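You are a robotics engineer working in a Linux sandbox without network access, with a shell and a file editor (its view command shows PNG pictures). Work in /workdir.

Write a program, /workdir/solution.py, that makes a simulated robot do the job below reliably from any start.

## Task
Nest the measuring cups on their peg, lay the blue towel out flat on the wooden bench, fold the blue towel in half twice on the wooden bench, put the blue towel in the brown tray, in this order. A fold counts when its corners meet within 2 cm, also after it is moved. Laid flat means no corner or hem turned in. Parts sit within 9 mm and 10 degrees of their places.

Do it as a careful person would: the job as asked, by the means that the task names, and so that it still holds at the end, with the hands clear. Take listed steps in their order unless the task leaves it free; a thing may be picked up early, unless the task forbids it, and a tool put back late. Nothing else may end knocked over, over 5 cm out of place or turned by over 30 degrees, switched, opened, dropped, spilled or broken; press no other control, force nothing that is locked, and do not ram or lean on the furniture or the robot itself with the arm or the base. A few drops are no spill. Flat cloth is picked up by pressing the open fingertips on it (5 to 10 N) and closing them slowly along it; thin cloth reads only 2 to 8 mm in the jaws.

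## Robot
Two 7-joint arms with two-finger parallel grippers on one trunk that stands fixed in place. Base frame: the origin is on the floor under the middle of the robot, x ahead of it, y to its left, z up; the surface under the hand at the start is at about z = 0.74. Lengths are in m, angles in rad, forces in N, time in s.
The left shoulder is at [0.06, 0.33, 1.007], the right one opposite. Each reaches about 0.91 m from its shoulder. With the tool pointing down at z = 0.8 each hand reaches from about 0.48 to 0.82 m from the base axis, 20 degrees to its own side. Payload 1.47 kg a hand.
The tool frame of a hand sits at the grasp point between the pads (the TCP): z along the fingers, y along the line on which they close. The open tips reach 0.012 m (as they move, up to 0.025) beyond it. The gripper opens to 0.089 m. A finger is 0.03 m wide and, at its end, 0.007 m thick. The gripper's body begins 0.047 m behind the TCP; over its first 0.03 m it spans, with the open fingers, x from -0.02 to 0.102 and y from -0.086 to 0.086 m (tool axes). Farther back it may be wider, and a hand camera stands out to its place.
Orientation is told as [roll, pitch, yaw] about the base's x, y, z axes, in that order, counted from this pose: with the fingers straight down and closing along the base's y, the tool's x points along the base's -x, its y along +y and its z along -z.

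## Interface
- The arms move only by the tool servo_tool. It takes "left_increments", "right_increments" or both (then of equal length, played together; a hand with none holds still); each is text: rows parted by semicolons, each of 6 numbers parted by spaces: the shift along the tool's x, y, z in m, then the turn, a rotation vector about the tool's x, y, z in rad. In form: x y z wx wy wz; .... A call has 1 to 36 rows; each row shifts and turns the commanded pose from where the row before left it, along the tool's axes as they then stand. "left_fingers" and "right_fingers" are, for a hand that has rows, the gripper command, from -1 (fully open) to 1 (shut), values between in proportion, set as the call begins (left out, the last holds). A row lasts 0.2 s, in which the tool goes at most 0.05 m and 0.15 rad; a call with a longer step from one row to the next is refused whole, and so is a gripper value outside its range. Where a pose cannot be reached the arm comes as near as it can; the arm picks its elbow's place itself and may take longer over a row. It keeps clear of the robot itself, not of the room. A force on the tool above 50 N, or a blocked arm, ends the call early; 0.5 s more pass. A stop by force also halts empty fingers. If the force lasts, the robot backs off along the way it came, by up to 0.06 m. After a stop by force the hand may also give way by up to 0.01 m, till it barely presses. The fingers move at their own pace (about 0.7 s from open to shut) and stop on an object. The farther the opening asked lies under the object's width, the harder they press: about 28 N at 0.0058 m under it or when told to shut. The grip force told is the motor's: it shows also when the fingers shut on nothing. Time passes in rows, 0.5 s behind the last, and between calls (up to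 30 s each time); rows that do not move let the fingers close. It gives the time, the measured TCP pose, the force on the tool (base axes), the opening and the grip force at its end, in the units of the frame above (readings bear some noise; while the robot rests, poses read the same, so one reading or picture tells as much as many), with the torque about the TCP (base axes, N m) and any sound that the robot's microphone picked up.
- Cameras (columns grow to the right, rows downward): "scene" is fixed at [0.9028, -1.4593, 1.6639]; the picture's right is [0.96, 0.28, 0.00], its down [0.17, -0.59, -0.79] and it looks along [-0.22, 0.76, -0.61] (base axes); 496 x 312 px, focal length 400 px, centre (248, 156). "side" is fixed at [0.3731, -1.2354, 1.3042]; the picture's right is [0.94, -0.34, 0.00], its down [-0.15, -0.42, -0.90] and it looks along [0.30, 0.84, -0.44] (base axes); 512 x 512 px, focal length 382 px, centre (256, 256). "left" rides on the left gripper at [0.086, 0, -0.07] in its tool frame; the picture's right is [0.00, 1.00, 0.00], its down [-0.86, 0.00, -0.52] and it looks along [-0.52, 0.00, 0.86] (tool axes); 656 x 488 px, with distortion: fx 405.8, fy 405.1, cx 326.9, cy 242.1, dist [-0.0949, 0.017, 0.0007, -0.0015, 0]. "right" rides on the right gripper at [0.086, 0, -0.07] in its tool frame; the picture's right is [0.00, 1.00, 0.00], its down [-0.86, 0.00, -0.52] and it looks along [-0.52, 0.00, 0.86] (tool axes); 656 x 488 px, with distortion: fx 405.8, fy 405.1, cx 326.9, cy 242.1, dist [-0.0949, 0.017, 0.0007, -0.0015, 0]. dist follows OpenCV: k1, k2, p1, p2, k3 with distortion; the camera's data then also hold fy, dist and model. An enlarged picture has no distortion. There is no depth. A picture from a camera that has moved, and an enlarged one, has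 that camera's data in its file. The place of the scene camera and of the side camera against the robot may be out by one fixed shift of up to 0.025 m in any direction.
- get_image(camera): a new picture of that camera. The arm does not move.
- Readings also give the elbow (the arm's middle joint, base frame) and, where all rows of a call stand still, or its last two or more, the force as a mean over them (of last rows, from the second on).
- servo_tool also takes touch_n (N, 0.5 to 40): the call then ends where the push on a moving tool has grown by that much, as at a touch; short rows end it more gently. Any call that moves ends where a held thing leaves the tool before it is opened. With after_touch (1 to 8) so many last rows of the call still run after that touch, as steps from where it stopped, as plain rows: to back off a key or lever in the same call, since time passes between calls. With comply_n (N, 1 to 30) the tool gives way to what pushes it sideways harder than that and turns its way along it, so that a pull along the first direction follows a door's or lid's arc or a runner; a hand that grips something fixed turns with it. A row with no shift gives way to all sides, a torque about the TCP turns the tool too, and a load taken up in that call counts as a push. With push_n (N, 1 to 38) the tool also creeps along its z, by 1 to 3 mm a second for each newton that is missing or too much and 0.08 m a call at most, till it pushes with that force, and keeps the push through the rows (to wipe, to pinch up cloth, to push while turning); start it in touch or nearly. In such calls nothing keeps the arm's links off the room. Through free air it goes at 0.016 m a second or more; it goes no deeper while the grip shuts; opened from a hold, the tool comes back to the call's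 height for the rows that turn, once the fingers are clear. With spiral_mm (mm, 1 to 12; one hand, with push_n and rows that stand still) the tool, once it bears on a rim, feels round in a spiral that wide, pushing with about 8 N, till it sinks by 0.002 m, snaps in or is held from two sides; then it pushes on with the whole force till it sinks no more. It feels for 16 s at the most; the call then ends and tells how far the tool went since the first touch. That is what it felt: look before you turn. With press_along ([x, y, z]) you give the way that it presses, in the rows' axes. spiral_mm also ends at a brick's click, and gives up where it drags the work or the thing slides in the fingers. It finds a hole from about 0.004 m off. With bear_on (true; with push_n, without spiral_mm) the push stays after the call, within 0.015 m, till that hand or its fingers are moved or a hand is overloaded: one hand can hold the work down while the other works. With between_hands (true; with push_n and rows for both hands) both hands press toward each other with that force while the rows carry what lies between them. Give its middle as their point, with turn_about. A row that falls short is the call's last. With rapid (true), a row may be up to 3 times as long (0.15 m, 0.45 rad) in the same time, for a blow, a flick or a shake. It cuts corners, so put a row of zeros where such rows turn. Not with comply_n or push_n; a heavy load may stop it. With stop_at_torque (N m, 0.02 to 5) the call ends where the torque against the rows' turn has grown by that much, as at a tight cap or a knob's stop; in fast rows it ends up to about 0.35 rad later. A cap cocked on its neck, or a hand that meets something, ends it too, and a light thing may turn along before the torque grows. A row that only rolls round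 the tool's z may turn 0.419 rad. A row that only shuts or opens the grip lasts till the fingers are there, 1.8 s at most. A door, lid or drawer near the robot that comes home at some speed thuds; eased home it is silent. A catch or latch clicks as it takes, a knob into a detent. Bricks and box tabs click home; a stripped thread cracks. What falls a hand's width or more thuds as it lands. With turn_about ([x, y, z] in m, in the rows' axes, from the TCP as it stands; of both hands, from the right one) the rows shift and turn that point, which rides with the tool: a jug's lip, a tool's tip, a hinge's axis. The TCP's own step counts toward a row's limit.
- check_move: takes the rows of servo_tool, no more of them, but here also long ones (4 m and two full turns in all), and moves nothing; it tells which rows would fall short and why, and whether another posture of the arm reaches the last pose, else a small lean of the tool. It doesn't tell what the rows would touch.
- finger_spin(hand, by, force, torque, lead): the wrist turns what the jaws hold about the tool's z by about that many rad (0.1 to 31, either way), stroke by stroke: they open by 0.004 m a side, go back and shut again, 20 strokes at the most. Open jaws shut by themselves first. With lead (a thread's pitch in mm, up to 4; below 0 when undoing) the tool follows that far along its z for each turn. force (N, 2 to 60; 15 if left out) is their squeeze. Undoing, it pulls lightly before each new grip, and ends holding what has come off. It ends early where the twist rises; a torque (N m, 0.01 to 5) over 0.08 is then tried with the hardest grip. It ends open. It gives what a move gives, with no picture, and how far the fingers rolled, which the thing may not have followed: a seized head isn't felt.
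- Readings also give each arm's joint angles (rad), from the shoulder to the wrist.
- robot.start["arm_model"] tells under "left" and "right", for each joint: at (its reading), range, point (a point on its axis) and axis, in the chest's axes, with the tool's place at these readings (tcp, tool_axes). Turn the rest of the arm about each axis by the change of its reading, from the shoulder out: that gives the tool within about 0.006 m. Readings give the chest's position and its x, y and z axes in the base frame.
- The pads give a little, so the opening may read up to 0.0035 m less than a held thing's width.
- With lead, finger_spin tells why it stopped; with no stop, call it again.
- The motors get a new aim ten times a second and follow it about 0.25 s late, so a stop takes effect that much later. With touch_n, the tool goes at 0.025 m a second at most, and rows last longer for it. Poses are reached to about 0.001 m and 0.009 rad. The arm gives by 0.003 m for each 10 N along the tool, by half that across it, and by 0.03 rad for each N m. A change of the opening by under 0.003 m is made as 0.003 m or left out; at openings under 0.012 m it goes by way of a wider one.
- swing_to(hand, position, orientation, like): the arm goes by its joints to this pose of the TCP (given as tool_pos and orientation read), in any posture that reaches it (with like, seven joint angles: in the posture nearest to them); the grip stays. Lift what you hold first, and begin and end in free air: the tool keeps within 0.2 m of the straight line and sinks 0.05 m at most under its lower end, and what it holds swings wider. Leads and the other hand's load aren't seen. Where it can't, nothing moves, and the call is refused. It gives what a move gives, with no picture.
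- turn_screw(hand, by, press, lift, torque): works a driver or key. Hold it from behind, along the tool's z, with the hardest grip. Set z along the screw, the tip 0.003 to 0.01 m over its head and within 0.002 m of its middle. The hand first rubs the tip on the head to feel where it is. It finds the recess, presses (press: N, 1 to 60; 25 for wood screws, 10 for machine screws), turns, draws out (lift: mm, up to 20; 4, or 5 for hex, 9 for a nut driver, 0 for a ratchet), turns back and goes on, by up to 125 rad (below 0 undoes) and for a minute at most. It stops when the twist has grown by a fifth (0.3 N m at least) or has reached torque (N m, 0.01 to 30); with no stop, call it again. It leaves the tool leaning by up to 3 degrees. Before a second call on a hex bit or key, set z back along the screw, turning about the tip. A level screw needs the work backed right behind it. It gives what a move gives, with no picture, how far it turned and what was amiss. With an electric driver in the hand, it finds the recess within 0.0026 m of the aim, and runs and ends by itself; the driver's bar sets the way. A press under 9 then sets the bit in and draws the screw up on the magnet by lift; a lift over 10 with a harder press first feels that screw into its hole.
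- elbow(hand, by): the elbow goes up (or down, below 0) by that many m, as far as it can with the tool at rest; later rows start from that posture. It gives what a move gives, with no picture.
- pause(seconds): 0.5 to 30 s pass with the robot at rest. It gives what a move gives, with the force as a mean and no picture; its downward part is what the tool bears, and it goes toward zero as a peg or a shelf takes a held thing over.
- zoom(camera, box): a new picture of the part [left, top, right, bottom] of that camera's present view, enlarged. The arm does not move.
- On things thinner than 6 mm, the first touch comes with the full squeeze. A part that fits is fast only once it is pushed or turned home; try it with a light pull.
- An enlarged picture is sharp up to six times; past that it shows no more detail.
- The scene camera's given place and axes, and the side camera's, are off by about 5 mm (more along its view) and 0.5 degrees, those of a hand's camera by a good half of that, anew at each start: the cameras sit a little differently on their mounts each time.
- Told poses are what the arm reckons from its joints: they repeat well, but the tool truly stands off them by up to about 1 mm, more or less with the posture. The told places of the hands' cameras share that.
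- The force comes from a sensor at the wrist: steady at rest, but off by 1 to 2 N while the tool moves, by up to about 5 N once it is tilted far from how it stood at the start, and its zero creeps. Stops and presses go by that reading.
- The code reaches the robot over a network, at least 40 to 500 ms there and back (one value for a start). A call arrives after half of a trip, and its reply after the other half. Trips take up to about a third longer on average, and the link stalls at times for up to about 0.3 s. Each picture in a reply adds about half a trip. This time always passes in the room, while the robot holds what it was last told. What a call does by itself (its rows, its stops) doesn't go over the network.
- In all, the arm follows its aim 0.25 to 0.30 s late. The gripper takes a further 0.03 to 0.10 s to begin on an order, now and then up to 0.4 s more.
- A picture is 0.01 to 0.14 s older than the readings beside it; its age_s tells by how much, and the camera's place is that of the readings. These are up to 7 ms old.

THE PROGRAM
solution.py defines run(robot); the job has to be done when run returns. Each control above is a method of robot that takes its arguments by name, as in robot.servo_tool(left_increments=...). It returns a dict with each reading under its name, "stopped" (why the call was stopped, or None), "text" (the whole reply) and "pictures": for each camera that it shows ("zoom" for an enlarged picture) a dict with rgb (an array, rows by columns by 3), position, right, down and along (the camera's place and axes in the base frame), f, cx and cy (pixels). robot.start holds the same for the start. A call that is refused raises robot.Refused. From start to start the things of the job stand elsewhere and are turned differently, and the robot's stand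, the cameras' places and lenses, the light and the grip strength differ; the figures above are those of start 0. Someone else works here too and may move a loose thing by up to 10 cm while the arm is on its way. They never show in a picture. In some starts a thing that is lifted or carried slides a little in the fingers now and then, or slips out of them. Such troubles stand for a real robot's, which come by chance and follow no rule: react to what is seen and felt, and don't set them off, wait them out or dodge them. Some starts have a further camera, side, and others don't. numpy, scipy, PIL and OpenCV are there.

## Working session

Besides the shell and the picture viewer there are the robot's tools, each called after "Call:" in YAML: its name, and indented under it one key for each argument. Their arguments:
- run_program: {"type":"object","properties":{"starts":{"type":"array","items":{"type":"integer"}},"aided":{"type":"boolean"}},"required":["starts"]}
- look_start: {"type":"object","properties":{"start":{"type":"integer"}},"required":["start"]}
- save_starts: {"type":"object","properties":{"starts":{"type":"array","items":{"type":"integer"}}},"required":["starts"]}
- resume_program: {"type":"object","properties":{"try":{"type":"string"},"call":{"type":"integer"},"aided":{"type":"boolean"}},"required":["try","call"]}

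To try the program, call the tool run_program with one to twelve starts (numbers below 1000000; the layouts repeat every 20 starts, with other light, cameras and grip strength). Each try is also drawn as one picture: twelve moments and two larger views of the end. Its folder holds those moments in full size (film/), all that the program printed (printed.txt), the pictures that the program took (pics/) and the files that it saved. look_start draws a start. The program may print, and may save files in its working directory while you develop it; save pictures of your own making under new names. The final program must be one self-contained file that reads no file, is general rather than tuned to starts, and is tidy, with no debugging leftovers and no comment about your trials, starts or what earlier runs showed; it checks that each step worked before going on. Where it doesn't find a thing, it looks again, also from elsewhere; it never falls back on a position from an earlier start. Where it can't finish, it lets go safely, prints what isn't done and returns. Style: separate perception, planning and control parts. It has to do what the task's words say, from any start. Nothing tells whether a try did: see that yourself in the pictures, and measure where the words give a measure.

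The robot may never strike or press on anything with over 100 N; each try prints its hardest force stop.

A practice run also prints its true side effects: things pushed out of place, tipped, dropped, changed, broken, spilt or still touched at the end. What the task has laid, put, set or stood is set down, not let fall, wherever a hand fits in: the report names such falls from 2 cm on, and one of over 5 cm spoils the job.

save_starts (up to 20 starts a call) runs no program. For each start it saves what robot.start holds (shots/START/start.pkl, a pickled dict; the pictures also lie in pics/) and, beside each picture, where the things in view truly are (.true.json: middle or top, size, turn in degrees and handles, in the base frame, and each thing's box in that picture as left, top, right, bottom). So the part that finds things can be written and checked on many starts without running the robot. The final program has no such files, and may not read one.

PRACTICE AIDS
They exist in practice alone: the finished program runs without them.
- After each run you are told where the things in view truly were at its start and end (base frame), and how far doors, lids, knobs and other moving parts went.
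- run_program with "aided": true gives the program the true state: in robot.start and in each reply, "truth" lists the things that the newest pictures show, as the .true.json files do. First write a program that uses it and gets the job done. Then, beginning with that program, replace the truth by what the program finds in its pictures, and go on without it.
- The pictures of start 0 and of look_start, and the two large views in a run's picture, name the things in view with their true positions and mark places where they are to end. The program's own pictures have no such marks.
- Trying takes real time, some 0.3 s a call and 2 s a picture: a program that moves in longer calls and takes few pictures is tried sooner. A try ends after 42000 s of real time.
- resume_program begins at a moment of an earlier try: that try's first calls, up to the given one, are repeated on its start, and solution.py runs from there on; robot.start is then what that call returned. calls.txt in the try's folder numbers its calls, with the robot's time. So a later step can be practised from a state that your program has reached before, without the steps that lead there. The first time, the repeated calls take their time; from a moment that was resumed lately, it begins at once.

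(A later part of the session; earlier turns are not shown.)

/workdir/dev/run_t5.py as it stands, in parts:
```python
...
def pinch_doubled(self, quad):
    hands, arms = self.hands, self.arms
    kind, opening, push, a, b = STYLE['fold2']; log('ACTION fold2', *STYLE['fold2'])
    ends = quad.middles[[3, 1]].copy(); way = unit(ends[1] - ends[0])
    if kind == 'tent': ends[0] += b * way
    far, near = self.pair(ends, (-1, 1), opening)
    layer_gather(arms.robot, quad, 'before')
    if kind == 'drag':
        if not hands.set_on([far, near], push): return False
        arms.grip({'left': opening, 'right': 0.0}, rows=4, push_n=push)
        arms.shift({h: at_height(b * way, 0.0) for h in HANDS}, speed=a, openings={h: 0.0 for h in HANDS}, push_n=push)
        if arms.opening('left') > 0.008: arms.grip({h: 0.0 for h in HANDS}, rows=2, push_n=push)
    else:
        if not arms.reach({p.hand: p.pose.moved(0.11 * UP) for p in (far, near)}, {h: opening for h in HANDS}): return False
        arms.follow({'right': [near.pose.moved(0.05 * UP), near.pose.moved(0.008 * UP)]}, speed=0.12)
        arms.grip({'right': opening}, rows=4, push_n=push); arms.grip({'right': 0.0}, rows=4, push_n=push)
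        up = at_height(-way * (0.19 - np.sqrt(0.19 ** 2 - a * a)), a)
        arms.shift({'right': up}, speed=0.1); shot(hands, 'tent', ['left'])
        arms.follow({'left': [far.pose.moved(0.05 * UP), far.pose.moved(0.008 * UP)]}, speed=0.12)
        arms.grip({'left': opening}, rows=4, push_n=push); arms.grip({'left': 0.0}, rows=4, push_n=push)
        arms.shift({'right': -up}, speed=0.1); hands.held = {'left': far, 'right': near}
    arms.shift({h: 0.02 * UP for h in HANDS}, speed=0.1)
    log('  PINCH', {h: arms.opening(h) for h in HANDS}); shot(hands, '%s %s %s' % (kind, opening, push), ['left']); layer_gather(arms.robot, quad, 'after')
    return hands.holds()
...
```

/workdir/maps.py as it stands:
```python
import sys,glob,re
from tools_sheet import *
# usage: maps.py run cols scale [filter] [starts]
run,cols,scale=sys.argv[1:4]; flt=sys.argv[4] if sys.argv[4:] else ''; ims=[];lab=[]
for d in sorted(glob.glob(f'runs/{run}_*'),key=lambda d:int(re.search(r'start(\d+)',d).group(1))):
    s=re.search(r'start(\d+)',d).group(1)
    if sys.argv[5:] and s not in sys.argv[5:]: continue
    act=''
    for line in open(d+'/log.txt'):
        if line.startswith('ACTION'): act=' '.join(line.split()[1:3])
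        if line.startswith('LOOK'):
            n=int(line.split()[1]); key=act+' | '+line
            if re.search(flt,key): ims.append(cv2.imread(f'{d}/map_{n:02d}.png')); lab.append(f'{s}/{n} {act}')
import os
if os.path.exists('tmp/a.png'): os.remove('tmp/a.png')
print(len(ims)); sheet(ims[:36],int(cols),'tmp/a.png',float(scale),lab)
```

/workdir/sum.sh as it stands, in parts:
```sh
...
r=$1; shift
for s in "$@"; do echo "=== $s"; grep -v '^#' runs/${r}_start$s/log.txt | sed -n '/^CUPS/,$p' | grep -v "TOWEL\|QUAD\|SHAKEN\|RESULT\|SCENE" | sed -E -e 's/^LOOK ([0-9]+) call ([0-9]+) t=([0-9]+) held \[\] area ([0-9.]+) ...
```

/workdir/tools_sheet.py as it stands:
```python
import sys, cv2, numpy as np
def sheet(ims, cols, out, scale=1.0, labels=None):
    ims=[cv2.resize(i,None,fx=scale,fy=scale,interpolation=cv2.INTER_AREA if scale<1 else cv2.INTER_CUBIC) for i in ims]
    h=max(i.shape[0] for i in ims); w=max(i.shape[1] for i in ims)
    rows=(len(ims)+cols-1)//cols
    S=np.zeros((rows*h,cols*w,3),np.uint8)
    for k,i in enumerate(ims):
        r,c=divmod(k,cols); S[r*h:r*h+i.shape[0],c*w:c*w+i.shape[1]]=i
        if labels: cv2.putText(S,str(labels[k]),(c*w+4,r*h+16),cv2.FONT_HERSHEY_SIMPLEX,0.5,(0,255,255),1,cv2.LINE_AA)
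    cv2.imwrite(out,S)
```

Call:
run_program:
  starts: [0,1,2,4,5,6,7,8,9,10,13,15]
  aided: true

```text
start 0: the program ran to its end; ended at 796 s after 349 calls; force stops 0; side effects: none; picture: runs/034_start0/film.png
truly, at the start (base frame, m): teal measuring cup middle [0.438, 0.175, 0.784], turned -91.0 degrees; yellow measuring cup middle [0.403, 0.354, 0.772], turned -114.0 degrees; pink measuring cup middle [0.585, 0.193, 0.772], turned 179.0 degrees; orange measuring cup middle [0.678, 0.066, 0.756], turned 1.0 degrees; white measuring cup middle [0.668, 0.331, 0.772], turned 101.0 degrees; blue towel middle [0.412, -0.174, 0.765], its own corners [[0.491, -0.258, 0.741], [0.449, -0.118, 0.76], [0.411, -0.122, 0.815], [0.359, -0.29, 0.742]], 22% lying open; wooden bench top [0.665, -0.16, 0.74], turned -90.0 degrees; linen tray top [0.472, -0.551, 0.746], turned -80.0 degrees; cup board middle [0.535, 0.232, 0.746], turned -91.0 degrees
truly, at the end (base frame, m): teal measuring cup middle [0.438, 0.175, 0.784], turned -91.0 degrees; yellow measuring cup middle [0.433, 0.176, 0.777], turned -90.0 degrees; pink measuring cup middle [0.43, 0.176, 0.782], turned -90.0 degrees; orange measuring cup middle [0.427, 0.175, 0.787], turned -91.0 degrees; white measuring cup middle [0.424, 0.174, 0.792], turned -92.0 degrees; blue towel middle [0.564, -0.099, 0.748], its own corners [[0.455, -0.333, 0.742], [0.432, 0.105, 0.745], [0.571, 0.007, 0.742], [0.606, -0.3, 0.751]], 56% lying open; wooden bench top [0.665, -0.16, 0.74], turned -90.0 degrees; linen tray top [0.472, -0.551, 0.746], turned -80.0 degrees; cup board middle [0.535, 0.232, 0.746], turned -91.0 degrees; brown tray middle [0.472, -0.551, 0.757], turned -80.0 degrees

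start 1: the program ran to its end; ended at 821 s after 345 calls; force stops 0; side effects: none; picture: runs/034_start1/film.png
truly, at the start (base frame, m): teal measuring cup middle [0.376, 0.245, 0.784], turned -93.0 degrees; yellow measuring cup middle [0.342, 0.414, 0.774], turned -36.0 degrees; pink measuring cup middle [0.528, 0.246, 0.772], turned -163.0 degrees; orange measuring cup middle [0.742, 0.291, 0.76], turned 142.0 degrees; white measuring cup middle [0.556, 0.413, 0.772], turned -145.0 degrees; blue towel middle [0.448, -0.02, 0.759], its own corners [[0.518, -0.128, 0.741], [0.47, 0.037, 0.741], [0.515, 0.026, 0.761], [0.332, -0.106, 0.742]], 29% lying open; wooden bench top [0.665, -0.06, 0.74], turned -90.0 degrees; linen tray top [0.459, -0.418, 0.746], turned -103.0 degrees; cup board middle [0.476, 0.299, 0.746], turned -93.0 degrees
truly, at the end (base frame, m): teal measuring cup middle [0.376, 0.245, 0.784], turned -92.0 degrees; yellow measuring cup middle [0.371, 0.244, 0.777], turned -93.0 degrees; pink measuring cup middle [0.368, 0.244, 0.782], turned -92.0 degrees; orange measuring cup middle [0.365, 0.243, 0.787], turned -93.0 degrees; white measuring cup middle [0.362, 0.243, 0.792], turned -93.0 degrees; blue towel middle [0.605, -0.039, 0.749], its own corners [[0.474, 0.107, 0.743], [0.466, -0.202, 0.754], [0.61, -0.234, 0.741], [0.62, 0.063, 0.743]], 46% lying open; wooden bench top [0.665, -0.06, 0.74], turned -90.0 degrees; linen tray top [0.459, -0.418, 0.746], turned -103.0 degrees; brown tray middle [0.459, -0.418, 0.757], turned -103.0 degrees; cup board middle [0.476, 0.299, 0.746], turned -93.0 degrees

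start 2: the program ran to its end; ended at 805 s after 333 calls; force stops 0; side effects: none; picture: runs/034_start2/film.png
truly, at the start (base frame, m): teal measuring cup middle [0.344, 0.186, 0.784], turned -90.0 degrees; yellow measuring cup middle [0.354, 0.348, 0.772], turned 158.0 degrees; pink measuring cup middle [0.491, 0.205, 0.772], turned 180.0 degrees; orange measuring cup middle [0.602, 0.197, 0.772], turned 23.0 degrees; white measuring cup middle [0.57, 0.346, 0.772], turned 124.0 degrees; blue towel middle [0.403, -0.055, 0.761], its own corners [[0.498, -0.135, 0.741], [0.423, 0.003, 0.752], [0.448, -0.01, 0.762], [0.335, -0.171, 0.742]], 27% lying open; wooden bench top [0.615, -0.11, 0.74], turned -90.0 degrees; linen tray top [0.424, -0.418, 0.746], turned -94.0 degrees; cup board middle [0.441, 0.244, 0.746], turned -90.0 degrees; brown tray middle [0.424, -0.418, 0.757], turned -94.0 degrees
truly, at the end (base frame, m): teal measuring cup middle [0.344, 0.186, 0.784], turned -90.0 degrees; yellow measuring cup middle [0.339, 0.185, 0.777], turned -90.0 degrees; pink measuring cup middle [0.337, 0.184, 0.782], turned -90.0 degrees; orange measuring cup middle [0.333, 0.184, 0.787], turned -91.0 degrees; white measuring cup middle [0.33, 0.185, 0.792], turned -92.0 degrees; blue towel middle [0.413, -0.113, 0.749], its own corners [[0.332, -0.029, 0.741], [0.376, -0.219, 0.741], [0.564, -0.288, 0.741], [0.492, 0.062, 0.749]], 53% lying open; wooden bench top [0.615, -0.11, 0.74], turned -90.0 degrees; linen tray top [0.424, -0.418, 0.746], turned -94.0 degrees; brown tray middle [0.424, -0.418, 0.757], turned -94.0 degrees; cup board middle [0.441, 0.244, 0.746], turned -90.0 degrees

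start 4: the program ran to its end; ended at 806 s after 351 calls; force stops 0; side effects: none; picture: runs/034_start4/film.png
truly, at the start (base frame, m): teal measuring cup middle [0.352, 0.195, 0.784], turned -29.0 degrees; yellow measuring cup middle [0.383, 0.382, 0.772], turned 137.0 degrees; pink measuring cup middle [0.511, 0.243, 0.772], turned 173.0 degrees; orange measuring cup middle [0.641, 0.104, 0.757], turned 31.0 degrees; white measuring cup middle [0.627, 0.388, 0.772], turned 152.0 degrees; blue towel middle [0.422, -0.187, 0.761], its own corners [[0.538, -0.233, 0.743], [0.421, -0.116, 0.759], [0.437, -0.127, 0.774], [0.382, -0.307, 0.761]], 26% lying open; wooden bench top [0.615, -0.11, 0.74], turned -90.0 degrees; linen tray top [0.398, -0.419, 0.746], turned -80.0 degrees; cup board middle [0.466, 0.288, 0.746], turned -97.0 degrees; brown tray middle [0.398, -0.419, 0.757], turned -80.0 degrees
truly, at the end (base frame, m): teal measuring cup middle [0.352, 0.194, 0.784], turned -29.0 degrees; yellow measuring cup middle [0.35, 0.191, 0.777], turned -29.0 degrees; pink measuring cup middle [0.348, 0.187, 0.782], turned -29.0 degrees; orange measuring cup middle [0.346, 0.184, 0.787], turned -29.0 degrees; white measuring cup middle [0.345, 0.181, 0.792], turned -29.0 degrees; blue towel middle [0.478, -0.09, 0.743], its own corners [[0.248, 0.046, 0.741], [0.672, 0.101, 0.741], [0.716, -0.223, 0.741], [0.305, -0.274, 0.755]], 93% lying open; wooden bench top [0.615, -0.11, 0.74], turned -90.0 degrees; linen tray top [0.398, -0.419, 0.746], turned -80.0 degrees; brown tray middle [0.398, -0.419, 0.757], turned -80.0 degrees; cup board middle [0.466, 0.288, 0.746], turned -97.0 degrees

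start 5: the program ran to its end; ended at 870 s after 396 calls; force stops 0; side effects: none; picture: runs/034_start5/film.png
truly, at the start (base frame, m): teal measuring cup middle [0.367, 0.225, 0.784], turned -28.0 degrees; yellow measuring cup middle [0.42, 0.469, 0.772], turned 180.0 degrees; pink measuring cup middle [0.514, 0.297, 0.772], turned 175.0 degrees; orange measuring cup middle [0.704, 0.246, 0.757], turned 71.0 degrees; white measuring cup middle [0.582, 0.455, 0.772], turned 111.0 degrees; blue towel middle [0.445, -0.039, 0.761], its own corners [[0.532, -0.132, 0.741], [0.459, 0.016, 0.741], [0.516, 0.082, 0.755], [0.341, -0.14, 0.741]], 29% lying open; wooden bench top [0.615, -0.06, 0.74], turned -90.0 degrees; linen tray top [0.395, -0.432, 0.746], turned -91.0 degrees; cup board middle [0.468, 0.34, 0.746], turned -95.0 degrees
truly, at the end (base frame, m): teal measuring cup middle [0.366, 0.226, 0.784], turned -30.0 degrees; yellow measuring cup middle [0.363, 0.223, 0.777], turned -30.0 degrees; pink measuring cup middle [0.362, 0.219, 0.782], turned -30.0 degrees; orange measuring cup middle [0.36, 0.216, 0.787], turned -30.0 degrees; white measuring cup middle [0.358, 0.214, 0.792], turned -30.0 degrees; blue towel middle [0.399, 0.009, 0.754], its own corners [[0.589, 0.125, 0.742], [0.357, -0.022, 0.741], [0.328, -0.254, 0.741], [0.422, 0.094, 0.756]], 28% lying open; wooden bench top [0.615, -0.06, 0.74], turned -90.0 degrees; linen tray top [0.395, -0.432, 0.746], turned -91.0 degrees; brown tray middle [0.395, -0.432, 0.757], turned -91.0 degrees; cup board middle [0.468, 0.34, 0.746], turned -95.0 degrees

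start 6: the program ran to its end; ended at 803 s after 343 calls; force stops 0; side effects: none; picture: runs/034_start6/film.png
truly, at the start (base frame, m): teal measuring cup middle [0.335, 0.226, 0.784], turned -100.0 degrees; yellow measuring cup middle [0.357, 0.465, 0.764], turned 147.0 degrees; pink measuring cup middle [0.498, 0.286, 0.772], turned -178.0 degrees; orange measuring cup middle [0.682, 0.187, 0.757], turned 66.0 degrees; white measuring cup middle [0.595, 0.387, 0.772], turned -168.0 degrees; blue towel middle [0.435, -0.12, 0.762], its own corners [[0.552, -0.184, 0.741], [0.424, -0.073, 0.741], [0.46, -0.072, 0.774], [0.405, -0.251, 0.742]], 26% lying open; wooden bench top [0.615, -0.06, 0.74], turned -90.0 degrees; linen tray top [0.428, -0.435, 0.746], turned -88.0 degrees; cup board middle [0.447, 0.323, 0.746], turned -88.0 degrees
truly, at the end (base frame, m): teal measuring cup middle [0.335, 0.226, 0.784], turned -100.0 degrees; yellow measuring cup middle [0.332, 0.226, 0.777], turned -101.0 degrees; pink measuring cup middle [0.327, 0.226, 0.782], turned -101.0 degrees; orange measuring cup middle [0.324, 0.227, 0.787], turned -99.0 degrees; white measuring cup middle [0.321, 0.229, 0.792], turned -100.0 degrees; blue towel middle [0.475, -0.126, 0.752], its own corners [[0.526, -0.27, 0.741], [0.324, 0.003, 0.741], [0.595, 0.039, 0.741], [0.598, -0.205, 0.756]], 55% lying open; wooden bench top [0.615, -0.06, 0.74], turned -90.0 degrees; linen tray top [0.428, -0.435, 0.746], turned -88.0 degrees; brown tray middle [0.428, -0.435, 0.757], turned -88.0 degrees; cup board middle [0.447, 0.323, 0.746], turned -88.0 degrees

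start 7: the program ran to its end; ended at 808 s after 348 calls; force stops 0; side effects: none; picture: runs/034_start7/film.png
truly, at the start (base frame, m): teal measuring cup middle [0.349, 0.186, 0.784], turned -88.0 degrees; yellow measuring cup middle [0.309, 0.345, 0.772], turned 79.0 degrees; pink measuring cup middle [0.495, 0.211, 0.772], turned -178.0 degrees; orange measuring cup middle [0.645, 0.115, 0.765], turned -14.0 degrees; white measuring cup middle [0.565, 0.345, 0.772], turned 81.0 degrees; blue towel middle [0.412, -0.042, 0.763], its own corners [[0.502, -0.13, 0.741], [0.436, 0.02, 0.756], [0.459, 0.0, 0.789], [0.355, -0.161, 0.741]], 24% lying open; wooden bench top [0.615, -0.11, 0.74], turned -90.0 degrees; linen tray top [0.434, -0.468, 0.746], turned -91.0 degrees; cup board middle [0.443, 0.248, 0.746], turned -88.0 degrees
truly, at the end (base frame, m): teal measuring cup middle [0.349, 0.186, 0.784], turned -88.0 degrees; yellow measuring cup middle [0.344, 0.186, 0.777], turned -87.0 degrees; pink measuring cup middle [0.341, 0.186, 0.782], turned -88.0 degrees; orange measuring cup middle [0.337, 0.186, 0.787], turned -88.0 degrees; white measuring cup middle [0.335, 0.186, 0.792], turned -88.0 degrees; blue towel middle [0.392, -0.165, 0.752], its own corners [[0.486, -0.351, 0.741], [0.401, -0.005, 0.754], [0.444, 0.019, 0.745], [0.473, -0.216, 0.741]], 32% lying open; wooden bench top [0.615, -0.11, 0.74], turned -90.0 degrees; linen tray top [0.434, -0.468, 0.746], turned -91.0 degrees; brown tray middle [0.434, -0.468, 0.757], turned -91.0 degrees; cup board middle [0.443, 0.248, 0.746], turned -88.0 degrees

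start 8: the program ran to its end; ended at 806 s after 350 calls; force stops 0; side effects: none; picture: runs/034_start8/film.png
truly, at the start (base frame, m): teal measuring cup middle [0.386, 0.244, 0.784], turned -91.0 degrees; yellow measuring cup middle [0.339, 0.402, 0.772], turned 115.0 degrees; pink measuring cup middle [0.518, 0.217, 0.772], turned 180.0 degrees; orange measuring cup middle [0.74, 0.286, 0.76], turned 86.0 degrees; white measuring cup middle [0.579, 0.368, 0.772], turned 114.0 degrees; blue towel middle [0.522, -0.045, 0.761], its own corners [[0.639, -0.107, 0.741], [0.522, 0.0, 0.741], [0.564, 0.016, 0.757], [0.427, -0.172, 0.742]], 30% lying open; wooden bench top [0.665, -0.06, 0.74], turned -90.0 degrees; linen tray top [0.459, -0.446, 0.746], turned -95.0 degrees; cup board middle [0.483, 0.301, 0.746], turned -91.0 degrees
truly, at the end (base frame, m): teal measuring cup middle [0.385, 0.244, 0.784], turned -90.0 degrees; yellow measuring cup middle [0.38, 0.243, 0.777], turned -91.0 degrees; pink measuring cup middle [0.377, 0.243, 0.782], turned -91.0 degrees; orange measuring cup middle [0.374, 0.243, 0.787], turned -90.0 degrees; white measuring cup middle [0.371, 0.244, 0.792], turned -91.0 degrees; blue towel middle [0.572, -0.105, 0.743], its own corners [[0.391, -0.304, 0.742], [0.743, -0.241, 0.743], [0.745, 0.088, 0.741], [0.334, 0.019, 0.741]], 86% lying open; wooden bench top [0.665, -0.06, 0.74], turned -90.0 degrees; linen tray top [0.459, -0.446, 0.746], turned -95.0 degrees; cup board middle [0.483, 0.301, 0.746], turned -91.0 degrees; brown tray middle [0.459, -0.446, 0.757], turned -95.0 degrees

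start 9: the program ran to its end; ended at 843 s after 359 calls; force stops 0; side effects: none; picture: runs/034_start9/film.png
truly, at the start (base frame, m): teal measuring cup middle [0.313, 0.208, 0.784], turned -72.0 degrees; yellow measuring cup middle [0.353, 0.383, 0.772], turned -106.0 degrees; pink measuring cup middle [0.5, 0.227, 0.772], turned 177.0 degrees; orange measuring cup middle [0.645, 0.184, 0.772], turned 65.0 degrees; white measuring cup middle [0.531, 0.425, 0.759], turned -168.0 degrees; blue towel middle [0.495, -0.078, 0.762], its own corners [[0.562, -0.194, 0.741], [0.517, -0.029, 0.741], [0.559, -0.059, 0.788], [0.37, -0.167, 0.741]], 29% lying open; wooden bench top [0.615, -0.11, 0.74], turned -90.0 degrees; linen tray top [0.407, -0.401, 0.746], turned -79.0 degrees; cup board middle [0.452, 0.268, 0.746], turned -93.0 degrees
truly, at the end (base frame, m): teal measuring cup middle [0.313, 0.208, 0.784], turned -72.0 degrees; yellow measuring cup middle [0.308, 0.207, 0.777], turned -72.0 degrees; pink measuring cup middle [0.305, 0.207, 0.782], turned -72.0 degrees; orange measuring cup middle [0.302, 0.205, 0.787], turned -73.0 degrees; white measuring cup middle [0.299, 0.205, 0.792], turned -73.0 degrees; blue towel middle [0.495, -0.042, 0.743], its own corners [[0.291, -0.221, 0.741], [0.721, -0.173, 0.754], [0.694, 0.147, 0.741], [0.301, 0.097, 0.742]], 90% lying open; wooden bench top [0.615, -0.11, 0.74], turned -90.0 degrees; linen tray top [0.407, -0.401, 0.746], turned -79.0 degrees; brown tray middle [0.407, -0.401, 0.757], turned -79.0 degrees; cup board middle [0.452, 0.268, 0.746], turned -93.0 degrees

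start 10: the program ran to its end; ended at 909 s after 358 calls; force stops 0; side effects: none; picture: runs/034_start10/film.png
truly, at the start (base frame, m): teal measuring cup middle [0.348, 0.191, 0.784], turned 13.0 degrees; yellow measuring cup middle [0.253, 0.378, 0.772], turned -159.0 degrees; pink measuring cup middle [0.49, 0.241, 0.772], turned -178.0 degrees; orange measuring cup middle [0.651, 0.224, 0.762], turned 150.0 degrees; white measuring cup middle [0.445, 0.413, 0.772], turned 175.0 degrees; blue towel middle [0.452, -0.117, 0.761], its own corners [[0.57, -0.157, 0.741], [0.447, -0.048, 0.748], [0.479, -0.055, 0.776], [0.416, -0.251, 0.742]], 26% lying open; wooden bench top [0.615, -0.11, 0.74], turned -90.0 degrees; linen tray top [0.425, -0.451, 0.746], turned -79.0 degrees; cup board middle [0.439, 0.279, 0.746], turned -88.0 degrees; brown tray middle [0.425, -0.451, 0.757], turned -79.0 degrees
truly, at the end (base frame, m): teal measuring cup middle [0.348, 0.191, 0.784], turned 13.0 degrees; yellow measuring cup middle [0.349, 0.186, 0.777], turned 13.0 degrees; pink measuring cup middle [0.35, 0.183, 0.782], turned 13.0 degrees; orange measuring cup middle [0.35, 0.18, 0.787], turned 13.0 degrees; white measuring cup middle [0.351, 0.177, 0.792], turned 13.0 degrees; blue towel middle [0.64, -0.081, 0.744], its own corners [[0.432, 0.079, 0.741], [0.824, 0.071, 0.75], [0.758, -0.23, 0.744], [0.435, -0.248, 0.746]], 83% lying open; wooden bench top [0.615, -0.11, 0.74], turned -90.0 degrees; linen tray top [0.425, -0.451, 0.746], turned -79.0 degrees; brown tray middle [0.425, -0.451, 0.757], turned -79.0 degrees; cup board middle [0.439, 0.279, 0.746], turned -88.0 degrees

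start 13: the program ran to its end; ended at 820 s after 358 calls; force stops 0; side effects: none; picture: runs/034_start13/film.png
truly, at the start (base frame, m): teal measuring cup middle [0.373, 0.189, 0.784], turned -83.0 degrees; yellow measuring cup middle [0.336, 0.376, 0.772], turned -141.0 degrees; pink measuring cup middle [0.505, 0.226, 0.772], turned -173.0 degrees; orange measuring cup middle [0.685, 0.183, 0.76], turned 51.0 degrees; white measuring cup middle [0.617, 0.324, 0.772], turned 81.0 degrees; blue towel middle [0.371, -0.082, 0.761], its own corners [[0.462, -0.164, 0.741], [0.386, -0.009, 0.741], [0.412, -0.04, 0.768], [0.274, -0.188, 0.741]], 25% lying open; wooden bench top [0.615, -0.11, 0.74], turned -90.0 degrees; linen tray top [0.397, -0.45, 0.746], turned -85.0 degrees; cup board middle [0.451, 0.258, 0.746], turned -83.0 degrees; brown tray middle [0.397, -0.45, 0.757], turned -85.0 degrees
truly, at the end (base frame, m): teal measuring cup middle [0.373, 0.189, 0.784], turned -83.0 degrees; yellow measuring cup middle [0.368, 0.189, 0.777], turned -83.0 degrees; pink measuring cup middle [0.365, 0.189, 0.782], turned -83.0 degrees; orange measuring cup middle [0.362, 0.189, 0.787], turned -83.0 degrees; white measuring cup middle [0.359, 0.188, 0.792], turned -83.0 degrees; blue towel middle [0.641, -0.103, 0.743], its own corners [[0.783, 0.11, 0.751], [0.755, -0.277, 0.741], [0.464, -0.315, 0.744], [0.516, 0.13, 0.755]], 90% lying open; wooden bench top [0.615, -0.11, 0.74], turned -90.0 degrees; linen tray top [0.397, -0.45, 0.746], turned -85.0 degrees; cup board middle [0.451, 0.258, 0.746], turned -83.0 degrees; brown tray middle [0.397, -0.45, 0.757], turned -85.0 degrees

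start 15: the program ran to its end; ended at 781 s after 350 calls; force stops 0; side effects: none; picture: runs/034_start15/film.png
truly, at the start (base frame, m): teal measuring cup middle [0.371, 0.283, 0.784], turned -77.0 degrees; yellow measuring cup middle [0.34, 0.459, 0.772], turned -125.0 degrees; pink measuring cup middle [0.528, 0.322, 0.772], turned -134.0 degrees; orange measuring cup middle [0.703, 0.327, 0.757], turned 111.0 degrees; white measuring cup middle [0.527, 0.509, 0.772], turned 163.0 degrees; blue towel middle [0.467, 0.046, 0.76], its own corners [[0.565, -0.033, 0.742], [0.468, 0.096, 0.741], [0.508, 0.103, 0.761], [0.375, -0.062, 0.742]], 28% lying open; wooden bench top [0.615, -0.01, 0.74], turned -90.0 degrees; linen tray top [0.401, -0.383, 0.746], turned -79.0 degrees; cup board middle [0.451, 0.362, 0.746], turned -77.0 degrees
truly, at the end (base frame, m): teal measuring cup middle [0.37, 0.283, 0.784], turned -77.0 degrees; yellow measuring cup middle [0.366, 0.283, 0.777], turned -77.0 degrees; pink measuring cup middle [0.362, 0.282, 0.782], turned -76.0 degrees; orange measuring cup middle [0.359, 0.281, 0.787], turned -77.0 degrees; white measuring cup middle [0.357, 0.281, 0.792], turned -77.0 degrees; blue towel middle [0.495, -0.035, 0.743], its own corners [[0.698, -0.226, 0.742], [0.28, -0.159, 0.741], [0.288, 0.14, 0.748], [0.721, 0.101, 0.756]], 92% lying open; wooden bench top [0.615, -0.01, 0.74], turned -90.0 degrees; linen tray top [0.401, -0.383, 0.746], turned -79.0 degrees; brown tray middle [0.401, -0.383, 0.757], turned -79.0 degrees; cup board middle [0.451, 0.362, 0.746], turned -77.0 degrees
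```

```bash
cd /workdir && for s in 0 1 2 4 5 6 7 8 9 10 13 15; do echo "=== $s"; grep -v '^#' runs/034_start$s/log.txt | sed -n '/^CUPS/,$p' | grep -v "TOWEL\|QUAD\|SCENE\|SHOT\|CORNERS" | sed -E -e 's/^LOOK ([0-9]+) call ([0-9]+) t=([0-9]+) held \[\] area ([0-9.]+) open ([0-9.]+).*/\nL\1 t\3 o\5/' -e "s/  PINCH \{'left': /P /; s/, 'right': /\//; s/\}//" -e 's/  SPAN ([0-9.]+).*/S\1/' -e 's/ best .*//; s/ took.*//; s/ACTION//; s/RESULT flat ([TF])[a-z]* ([TF])[a-z]*.*/\1\2/; s/ pairs.* max4/ max4/; s/ top .*//; s/array//g' | tr '\n' '|' | sed -e 's/||/\n/g' -e 's/|/ /g' | cut -c1-200; echo; done
```

```text
=== 0
CUPS True STYLE {'side': 0.02
L1 t136 o0.22  blind 0.99 P 0.008/0.0036 S0.231
L2 t183 o0.41  edge -0.04 P 0.0024/0.0027 S0.174
L3 t230 o0.56  hem -0.83 P 0.0027/0.0024 S0.294
L4 t270 o0.88 FT  iron near [([-0., -0.]), ([66.,  2.])]
L5 t290 o0.95 FT  iron near [([-0.,  0.]), ([10., -0.])]
L6 t310 o0.95 FT  fold1 P 0.0032/0.0027
L7 t348 o0.51 ERR fold1 max4 341 flat4 341  fold2 drag 0.046 8 0.03 0.07   GATHER before white 5 blue 4 z [7. 3. 4. 1.] P 0.0032/0.0024   GATHER after white 41 blue 45 z [7. 3. 4. 2.]
L8 t390 o0.33 ERR fold2 max4 169 flat4 169  hem -0.96 P 0.0027/0.0032 S0.132
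L9 t432 o0.55  edge -0.13 P 0.0027/0.0024 S0.277
L10 t477 o0.64  hem -0.87 P 0.0027/0.0024 S0.296
L11 t516 o0.89 FT  iron near [([-0., -0.]), ([54.,  0.])]
L12 t535 o0.94 FT  iron near [([-0.,  0.]), ([38., -1.])]
L13 t554 o0.91 FF  hem -0.92 P 0.0024/0.0024 S0.296
L14 t592 o0.91 FF  hem -0.93 P 0.0027/0.0027 S0.297
L15 t631 o0.82  hem -0.87 P 0.002/0.004 S0.296
L16 t666 o0.76  edge -0.13 P 0.0024/0.0027 S0.275
L17 t722 o0.22  blind 1.27 P 0.0036/0.0036 S0.285
L18 t762 o0.42  blind 0.60 P 0.0036/0.0108 S0.292 

=== 1
CUPS True STYLE {'side': 0.032
L1 t149 o0.29  blind 0.94 P 0.003/0.0042 S0.336
L2 t193 o0.43  edge -0.19 P 0.003/0.0027 S0.244
L3 t236 o0.62  hem -0.94 P 0.0042/0.0023 S0.236
L4 t280 o0.82  hem -0.85 P 0.0027/0.0027 S0.269
L5 t323 o0.93 FT  iron far [([5., 0.]), ([-39.,  -2.])]
L6 t348 o0.93 FT  iron far [([0., 0.]), ([-34.,  -1.])]
L7 t370 o0.9 FT  fold1 P 0.0027/0.0019
L8 t411 o0.56 ERR fold1 max4 353 flat4 353  fold2 drag 0.046 8 0.03 0.07   GATHER before white -2 blue 12 z [ 0. 19.  1.  0.] P 0.0027/0.0034   GATHER after white 40 blue 51 z [ 0. 19.  2.  0.]
L9 t451 o0.3 ERR fold2 max4 118 flat4 118  carry [ 0.484 -0.113] [ 0.428 -0.904]   PINCH 0.008
L10 t483 o0.3 ERR tray max4 96 flat4 95  none  trail (0.41 -0.34) #1@109   PINCH {'right': 0.0034
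L11 t528 o0.21  blind 0.71 P 0.0/0.0027
L12 t555 o0.22  blind 1.00 P 0.0034/0.0034 S0.236
L13 t605 o0.45  edge 0.05 P 0.0023/0.0027 S0.225
L14 t654 o0.6  edge -0.23 P 0.003/0.0042 S0.24
L15 t699 o0.5  edge -0.23 P 0.0034/0.0042 S0.251
L16 t743 o0.48  edge -0.23 P 0.0042/0.0103 S0.257
L17 t782 o0.5  edge -0.26 P 0.0118/0.0042 S0.251 

=== 2
CUPS True STYLE {'side': 0.02
L1 t142 o0.27  blind 0.81 P 0.0037/0.0039 S0.337
L2 t184 o0.4  edge 0.65 P 0.0023/0.0028 S0.338
L3 t232 o0.5  edge -0.05 P 0.0032/0.0032 S0.206
L4 t273 o0.5  hem -0.85 P 0.0023/0.0028 S0.296
L5 t316 o0.86  hem -0.92 P 0.0028/0.0032 S0.296
L6 t360 o0.86  hem -0.92 P 0.0/0.0021
L7 t379 o0.82  hem -0.85 P 0.0023/0.0007
L8 t400 o0.77  hem -0.84 P 0.0023/0.0032 S0.296
L9 t438 o0.77  edge -0.14 P 0.0023/0.0028 S0.276
L10 t498 o0.24  none  trail (0.72 -0.27) #3@28   PINCH {'right': 0.0028
L11 t541 o0.29  edge 0.52 P 0.0044/0.0028 S0.336
L12 t581 o0.72  edge -0.25 P 0.0023/0.0028 S0.247
L13 t626 o0.6  edge -0.20 P 0.0021/0.0028 S0.303
L14 t687 o0.32  none  trail (0.79 -0.29) #2@37   PINCH {'right': 0.0028
L15 t725 o0.33  blind 0.69 P 0.0032/0.0023 S0.257
L16 t767 o0.59  blind 0.85 P 0.0037/0.0037 S0.182 

=== 4
CUPS True STYLE {'side': 0.02
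L1 t148 o0.26  blind 1.04 P 0.0032/0.0032 S0.153
L2 t194 o0.4  edge 0.13 P 0.0032/0.0029 S0.279
L3 t239 o0.6  hem -0.95 P 0.0029/0.0032 S0.295
L4 t283 o0.9 FT  iron near [([-38.,  -6.]), ([14.,  2.])]
L5 t301 o0.97 FT  iron near [([-0., -0.]), ([20.,  3.])]
L6 t320 o0.96 FT  fold1 P 0.0032/0.0029
L7 t360 o0.51 ERR fold1 max4 340 flat4 340  fold2 drag 0.068 12 0.03 0.095   GATHER before white 1 blue 20 z [ 0. 24.  4.  1.] P 0.0123/0.0036   GATHER after white 53 blue 75 z [ 0. 24.  4.  1.]
L8 t411 o0.29 ERR fold2 max4 132 flat4 132  carry [ 0.479 -0.119] [ 0.447 -0.894]   PINCH 0.0021
L9 t428 o0.29
L10 t431 o0.29 ERR tray max4 133 flat4 133  edge 0.40 P 0.0055/0.0029 S0.173
L11 t471 o0.26  edge -0.04 P 0.0116/0.0112 S0.139
L12 t513 o0.27  edge -0.04 P 0.0032/0.004 S0.151
L13 t558 o0.3  edge -0.15 P 0.0127/0.0051 S0.162
L14 t602 o0.31  edge -0.15 P 0.0021/0.0068 S0.197
L15 t644 o0.35  edge -0.13 P 0.0123/0.0044 S0.251
L16 t684 o0.42  edge -0.05 P 0.0025/0.0021 S0.155
L17 t728 o0.56  edge -0.14 P 0.0029/0.0029 S0.263
L18 t769 o0.66  hem -0.88 P 0.0025/0.0025 S0.296 

=== 5
CUPS True STYLE {'side': 0.032
L1 t202 o0.29  blind 0.93 P 0.0023/0.0029 S0.188
L2 t250 o0.51  blind 0.57 P 0.0023/0.0029 S0.261
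L3 t290 o0.7  edge -0.21 P 0.002/0.0029 S0.228
L4 t338 o0.7  edge -0.26 P 0.002/0.0029 S0.246
L5 t385 o0.72  hem -0.91 P 0.0032/0.002 S0.236
L6 t427 o0.79  blind 0.58 P 0.0029/0.0029 S0.273
L7 t470 o0.83  hem -0.86 P 0.0023/0.0023 S0.271
L8 t510 o0.89 FF  hem -0.92 P 0.0023/0.0023 S0.27
L9 t546 o0.92 FF  hem -0.84 P 0.0032/0.0032 S0.265
L10 t583 o0.86  hem -0.82 P 0.0032/0.0128 S0.269
L11 t616 o0.81  hem -0.82 P 0.0029/0.0029 S0.271
L12 t652 o0.9 FF  hem -0.97 P 0.0012/0.002 S0.272
L13 t686 o0.35  edge 0.34 P 0.0029/0.0041 S0.179
L14 t733 o0.58  edge -0.17 P 0.0023/0.0029 S0.203
L15 t780 o0.61  hem -0.96 P 0.002/0.0023 S0.267
L16 t828 o0.31  blind 1.58 P 0.0043/0.0023 S0.249 

=== 6
CUPS True STYLE {'side': 0.02
L1 t155 o0.26  blind 0.93 P 0.0027/0.0128 S0.336
L2 t199 o0.44  edge -0.03 P 0.01/0.0027 S0.21
L3 t245 o0.65  edge -0.21 P 0.0024/0.0024 S0.286
L4 t298 o0.71  hem -0.81 P 0.002/0.0027 S0.293
L5 t341 o0.84  hem -0.91 P 0.002/0.0024 S0.294
L6 t385 o0.88 FF  hem -0.82 P 0.0027/0.0032 S0.295
L7 t432 o0.9 FF  hem -0.90 P 0.0027/0.0024 S0.296
L8 t472 o0.88 FF  hem -0.83 P 0.0027/0.0027 S0.296
L9 t519 o0.88 FT  iron near [([-45.,   0.]), ([11., -0.])]
L10 t540 o0.96 FT  iron near [([-2.,  0.]), ([16., -0.])]
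L11 t558 o0.94 FT  fold1 P 0.0024/0.0027
L12 t598 o0.49 ERR fold1 max4 322 flat4 322  fold2 tent 0.046 8 0.08 0.015   GATHER before white 35 blue 14 z [ 1. 12.  3.  2.] P 0.0044/0.0024   GATHER after white 48 blue 57 z [ 0. 13.  3.  1.]
L13 t652 o0.27 ERR fold2 max4 52 flat4 52  carry [ 0.484 -0.113] [ 0.346 -0.938]   PINCH 0.002
L14 t671 o0.28
L15 t674 o0.28 ERR tray max4 53 flat4 53  edge -0.15 P 0.0044/0.0027 S0.196
L16 t715 o0.28  edge -0.18 P 0.0036/0.0024 S0.19
L17 t762 o0.47  edge -0.14 P 0.0027/0.0027 S0.185 

=== 7
CUPS True STYLE {'side': 0.032
L1 t152 o0.24  blind 1.19 P 0.003/0.0044 S0.309
L2 t197 o0.43  edge -0.18 P 0.0059/0.003 S0.219
L3 t246 o0.49  hem -0.91 P 0.0015/0.0022 S0.255
L4 t292 o0.91 FT  iron near [([-28.,   2.]), ([25., -2.])]
L5 t312 o0.91 FF  hem -0.92 P 0.003/0.0111 S0.272
L6 t350 o0.88 FF  hem -0.94 P 0.0019/0.0022 S0.27
L7 t388 o0.92 FT  iron far [([0., 0.]), ([-50.,  -4.])]
L8 t407 o0.97 FT  iron far [([0., 0.]), ([-22.,  -2.])]
L9 t426 o0.98 FT  fold1 P 0.003/0.003
L10 t465 o0.51 ERR fold1 max4 335 flat4 335  fold2 tent 0.046 8 0.08 0.015   GATHER before white 3 blue 9 z [2. 4. 8. 0.] P 0.0044/0.0041   GATHER after white 61 blue 71 z [1. 4. 8. 0.]
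L11 t513 o0.26 ERR fold2 max4 57 flat4 57  carry [ 0.491 -0.164] [ 0.321 -0.947]   PINCH 0.0041
L12 t538 o0.26 ERR tray max4 21 flat4 17  none  trail (0.35 -0.41) #1@187   PINCH {'right': 0.0022
L13 t576 o0.21  blind 1.77 P 0.0107/0.0019 S0.331
L14 t632 o0.28  edge 0.11 P 0.003/0.0037
L15 t686 o0.22  edge -0.03 P 0.0019/0.0048 S0.196
L16 t733 o0.35  edge -0.11 P 0.0033/0.0022 S0.211
L17 t771 o0.33  blind 0.76 P 0.0067/0.0022 S0.191 

=== 8
CUPS True STYLE {'side': 0.02
L1 t146 o0.3  blind 0.87 P 0.0029/0.0051 S0.335
L2 t186 o0.42  blind 0.68 P 0.0044/0.0025 S0.284
L3 t228 o0.43  edge 0.11 P 0.0029/0.0029 S0.337
L4 t269 o0.5  edge -0.11 P 0.0025/0.0032 S0.159
L5 t316 o0.53  hem -0.90 P 0.0025/0.0015 S0.296
L6 t357 o0.87  hem -0.91 P 0.0025/0.0029 S0.297
L7 t396 o0.9 FT  iron far [([24.,  1.]), ([-43.,  -3.])]
L8 t416 o0.93 FF  hem -0.91 P 0.0025/0.0025 S0.296
L9 t458 o0.9 FT  iron near [([-0., -0.]), ([53.,  6.])]
L10 t478 o0.93 FF  hem -0.93 P 0.0025/0.0015 S0.295
L11 t520 o0.86  iron far [([10.,  0.]), ([-56.,  -2.])]
L12 t546 o0.86  iron far [([11.,  0.]), ([-54.,  -2.])]
L13 t566 o0.96 FF  hem -0.90 P 0.0025/0.0029 S0.296
L14 t605 o0.89 FF  hem -0.95 P 0.0015/0.0025 S0.291
L15 t644 o0.83  hem -0.94 P 0.0029/0.0025 S0.297
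L16 t684 o0.87  iron near [([-5.,  0.]), ([65., -2.])]
L17 t703 o0.9 FF  hem -0.66 P 0.0025/0.0021 S0.295
L18 t744 o0.92 FF  hem -0.93 P 0.0025/0.0
L19 t769 o0.9 FF  hem -0.76 P 0.0029/0.0029 S0.296 

=== 9
CUPS True STYLE {'side': 0.032
L1 t191 o0.29  blind 1.08 P 0.0032/0.004 S0.194
L2 t236 o0.59  hem -0.89 P 0.0024/0.0028 S0.236
L3 t282 o0.81  edge -0.25 P 0.0024/0.0028 S0.25
L4 t324 o0.7  hem -0.98 P 0.0/0.0024
L5 t350 o0.65  edge -0.21 P 0.0036/0.0048 S0.252
L6 t395 o0.63  blind 0.52 P 0.0024/0.0028 S0.3
L7 t439 o0.68  edge -0.23 P 0.0028/0.0028 S0.27
L8 t485 o0.68  hem -0.92 P 0.0028/0.0028 S0.247
L9 t528 o0.86  hem -0.90 P 0.0028/0.004 S0.262
L10 t568 o0.78  edge -0.24 P 0.002/0.0028 S0.241
L11 t612 o0.7  edge -0.21 P 0.002/0.0028 S0.254
L12 t657 o0.69  hem -0.92 P 0.0028/0.0
L13 t686 o0.69  hem -0.36 P 0.0024/0.0024 S0.234
L14 t729 o0.82  hem -0.91 P 0.0024/0.0024 S0.27
L15 t774 o0.84  hem -0.91 P 0.0028/0.0024 S0.272
L16 t812 o0.83  hem -0.95 P 0.0024/0.002 S0.273 

=== 10
CUPS True STYLE {'side': 0.02
L1 t254 o0.26  blind 0.91 P 0.0037/0.0105 S0.331
L2 t307 o0.45  edge 0.00 P 0.0031/0.0028 S0.211
L3 t356 o0.44  hem -0.58 P 0.0031/0.0028 S0.277
L4 t400 o0.82  hem -0.91 P 0.0028/0.0019 S0.294
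L5 t448 o0.91 FF  hem -0.85 P 0.0025/0.0031 S0.291
L6 t491 o0.83  hem -0.94 P 0.0019/0.0028 S0.296
L7 t534 o0.89 FT  iron near [([-40.,   2.]), ([ 6., -0.])]
L8 t555 o0.88 FT  iron near [([-25.,   1.]), ([18., -1.])]
L9 t578 o0.86 FT  fold1 P 0.0019/0.0025
L10 t620 o0.5 ERR fold1 max4 327 flat4 327  fold2 drag 0.046 14 0.042 0.095   GATHER before white 23 blue 9 z [ 0.  0.  2. 18.] P 0.004/0.0031   GATHER after white 60 blue 49 z [ 0.  0.  3. 10.]
L11 t670 o0.29 ERR fold2 max4 47 flat4 46  carry [ 0.48  -0.154] [ 0.41  -0.912]   PINCH 0.004
L12 t702 o0.29 ERR tray max4 49 flat4 49  none  trail (0.33 -0.41) #3@175   PINCH {'right': 0.0028
L13 t740 o0.24  blind 1.05 P 0.0031/0.0031 S0.308
L14 t793 o0.35  edge -0.16 P 0.0105/0.0019 S0.152
L15 t840 o0.52  edge 0.29 P 0.0031/0.0025 S0.301
L16 t889 o0.82  hem -0.95 P 0.0019/0.0 

=== 13
CUPS True STYLE {'side': 0.032
L1 t140 o0.25  blind 1.04 P 0.0044/0.0065 S0.322
L2 t184 o0.46  edge -0.08 P 0.0041/0.0027 S0.263
L3 t241 o0.24  none  trail (0.79 0.01) #2@45 P 0.0048
L4 t279 o0.4  edge 0.00 P 0.0048/0.0071 S0.226
L5 t322 o0.41  edge -0.02 P 0.0041/0.0024 S0.274
L6 t378 o0.24  blind 1.31 P 0.0036/0.0024 S0.287
L7 t420 o0.58  edge -0.24 P 0.0024/0.0027 S0.248
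L8 t473 o0.68  edge -0.09 P 0.0024/0.0024 S0.245
L9 t521 o0.71  hem -0.87 P 0.0/0.0024
L10 t546 o0.73  hem -0.29 P 0.0024/0.0027 S0.266
L11 t586 o0.9 FT  iron near [([-14.,  -0.]), ([34.,  0.])]
L12 t611 o0.93 FT  iron near [([-21.,   0.]), ([ 9., -0.])]
L13 t630 o0.91 FT  fold1 P 0.0027/0.0027
L14 t666 o0.51 ERR fold1 max4 348 flat4 348  fold2 drag 0.068 12 0.03 0.095   GATHER before white 5 blue 7 z [ 1. 15. 11.  9.] P 0.0124/0.0036   GATHER after white 63 blue 68 z [ 1. 15. 13. 10.]
L15 t710 o0.28 ERR fold2 max4 117 flat4 117  carry [ 0.482 -0.144] [ 0.463 -0.887]   PINCH 0.0056
L16 t735 o0.29 ERR tray max4 123 flat4 120  edge 1.30 P 0.0032/0.0027 S0.19
L17 t781 o0.51  edge -0.15 P 0.0027/0.0027 S0.336 

=== 15
CUPS True STYLE {'side': 0.032
L1 t140 o0.28  blind 0.82 P 0.0033/0.005 S0.334
L2 t188 o0.49  edge 0.06 P 0.0076/0.0023 S0.179
L3 t231 o0.69  hem -0.84 P 0.0026/0.002
L4 t270 o0.38  edge -0.01 P 0.0026/0.002 S0.332
L5 t317 o0.42  edge 0.21 P 0.0026/0.0023 S0.337
L6 t362 o0.49  edge 0.27 P 0.0026/0.0023 S0.337
L7 t403 o0.47  hem -0.77 P 0.0026/0.0026 S0.267
L8 t446 o0.84  hem -0.92 P 0.0026/0.0023 S0.268
L9 t490 o0.85  hem -0.92 P 0.004/0.0026 S0.27
L10 t527 o0.75  hem -0.85 P 0.0026/0.0026 S0.271
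L11 t561 o0.82  hem -0.96 P 0.005/0.0036 S0.266
L12 t592 o0.71  hem -0.91 P 0.002/0.0023 S0.273
L13 t631 o0.87 FT  iron far [([ 0., -0.]), ([-64.,   1.])]
L14 t652 o0.89 FF  hem -0.95 P 0.0026/0.0023 S0.272
L15 t692 o0.85  iron near [([-59.,   1.]), ([13., -0.])]
L16 t712 o0.93 FF  hem -0.90 P 0.0026/0.0023 S0.27
L17 t749 o0.83  hem -0.97 P 0.0023/0.0026 S0.272 
```

```bash
cd /workdir && python3 maps.py 034 7 0.85 '^(hem|iron).*area (0\.[89]|1\.)' 0 1 2 4 6 7 && cp tmp/a.png tmp/a1.png && python3 maps.py 034 7 0.85 '^(hem|iron).*area (0\.[89]|1\.)' 8 10 13 15 9 && cp tmp/a.png tmp/a2.png
```

```text
31
36
```

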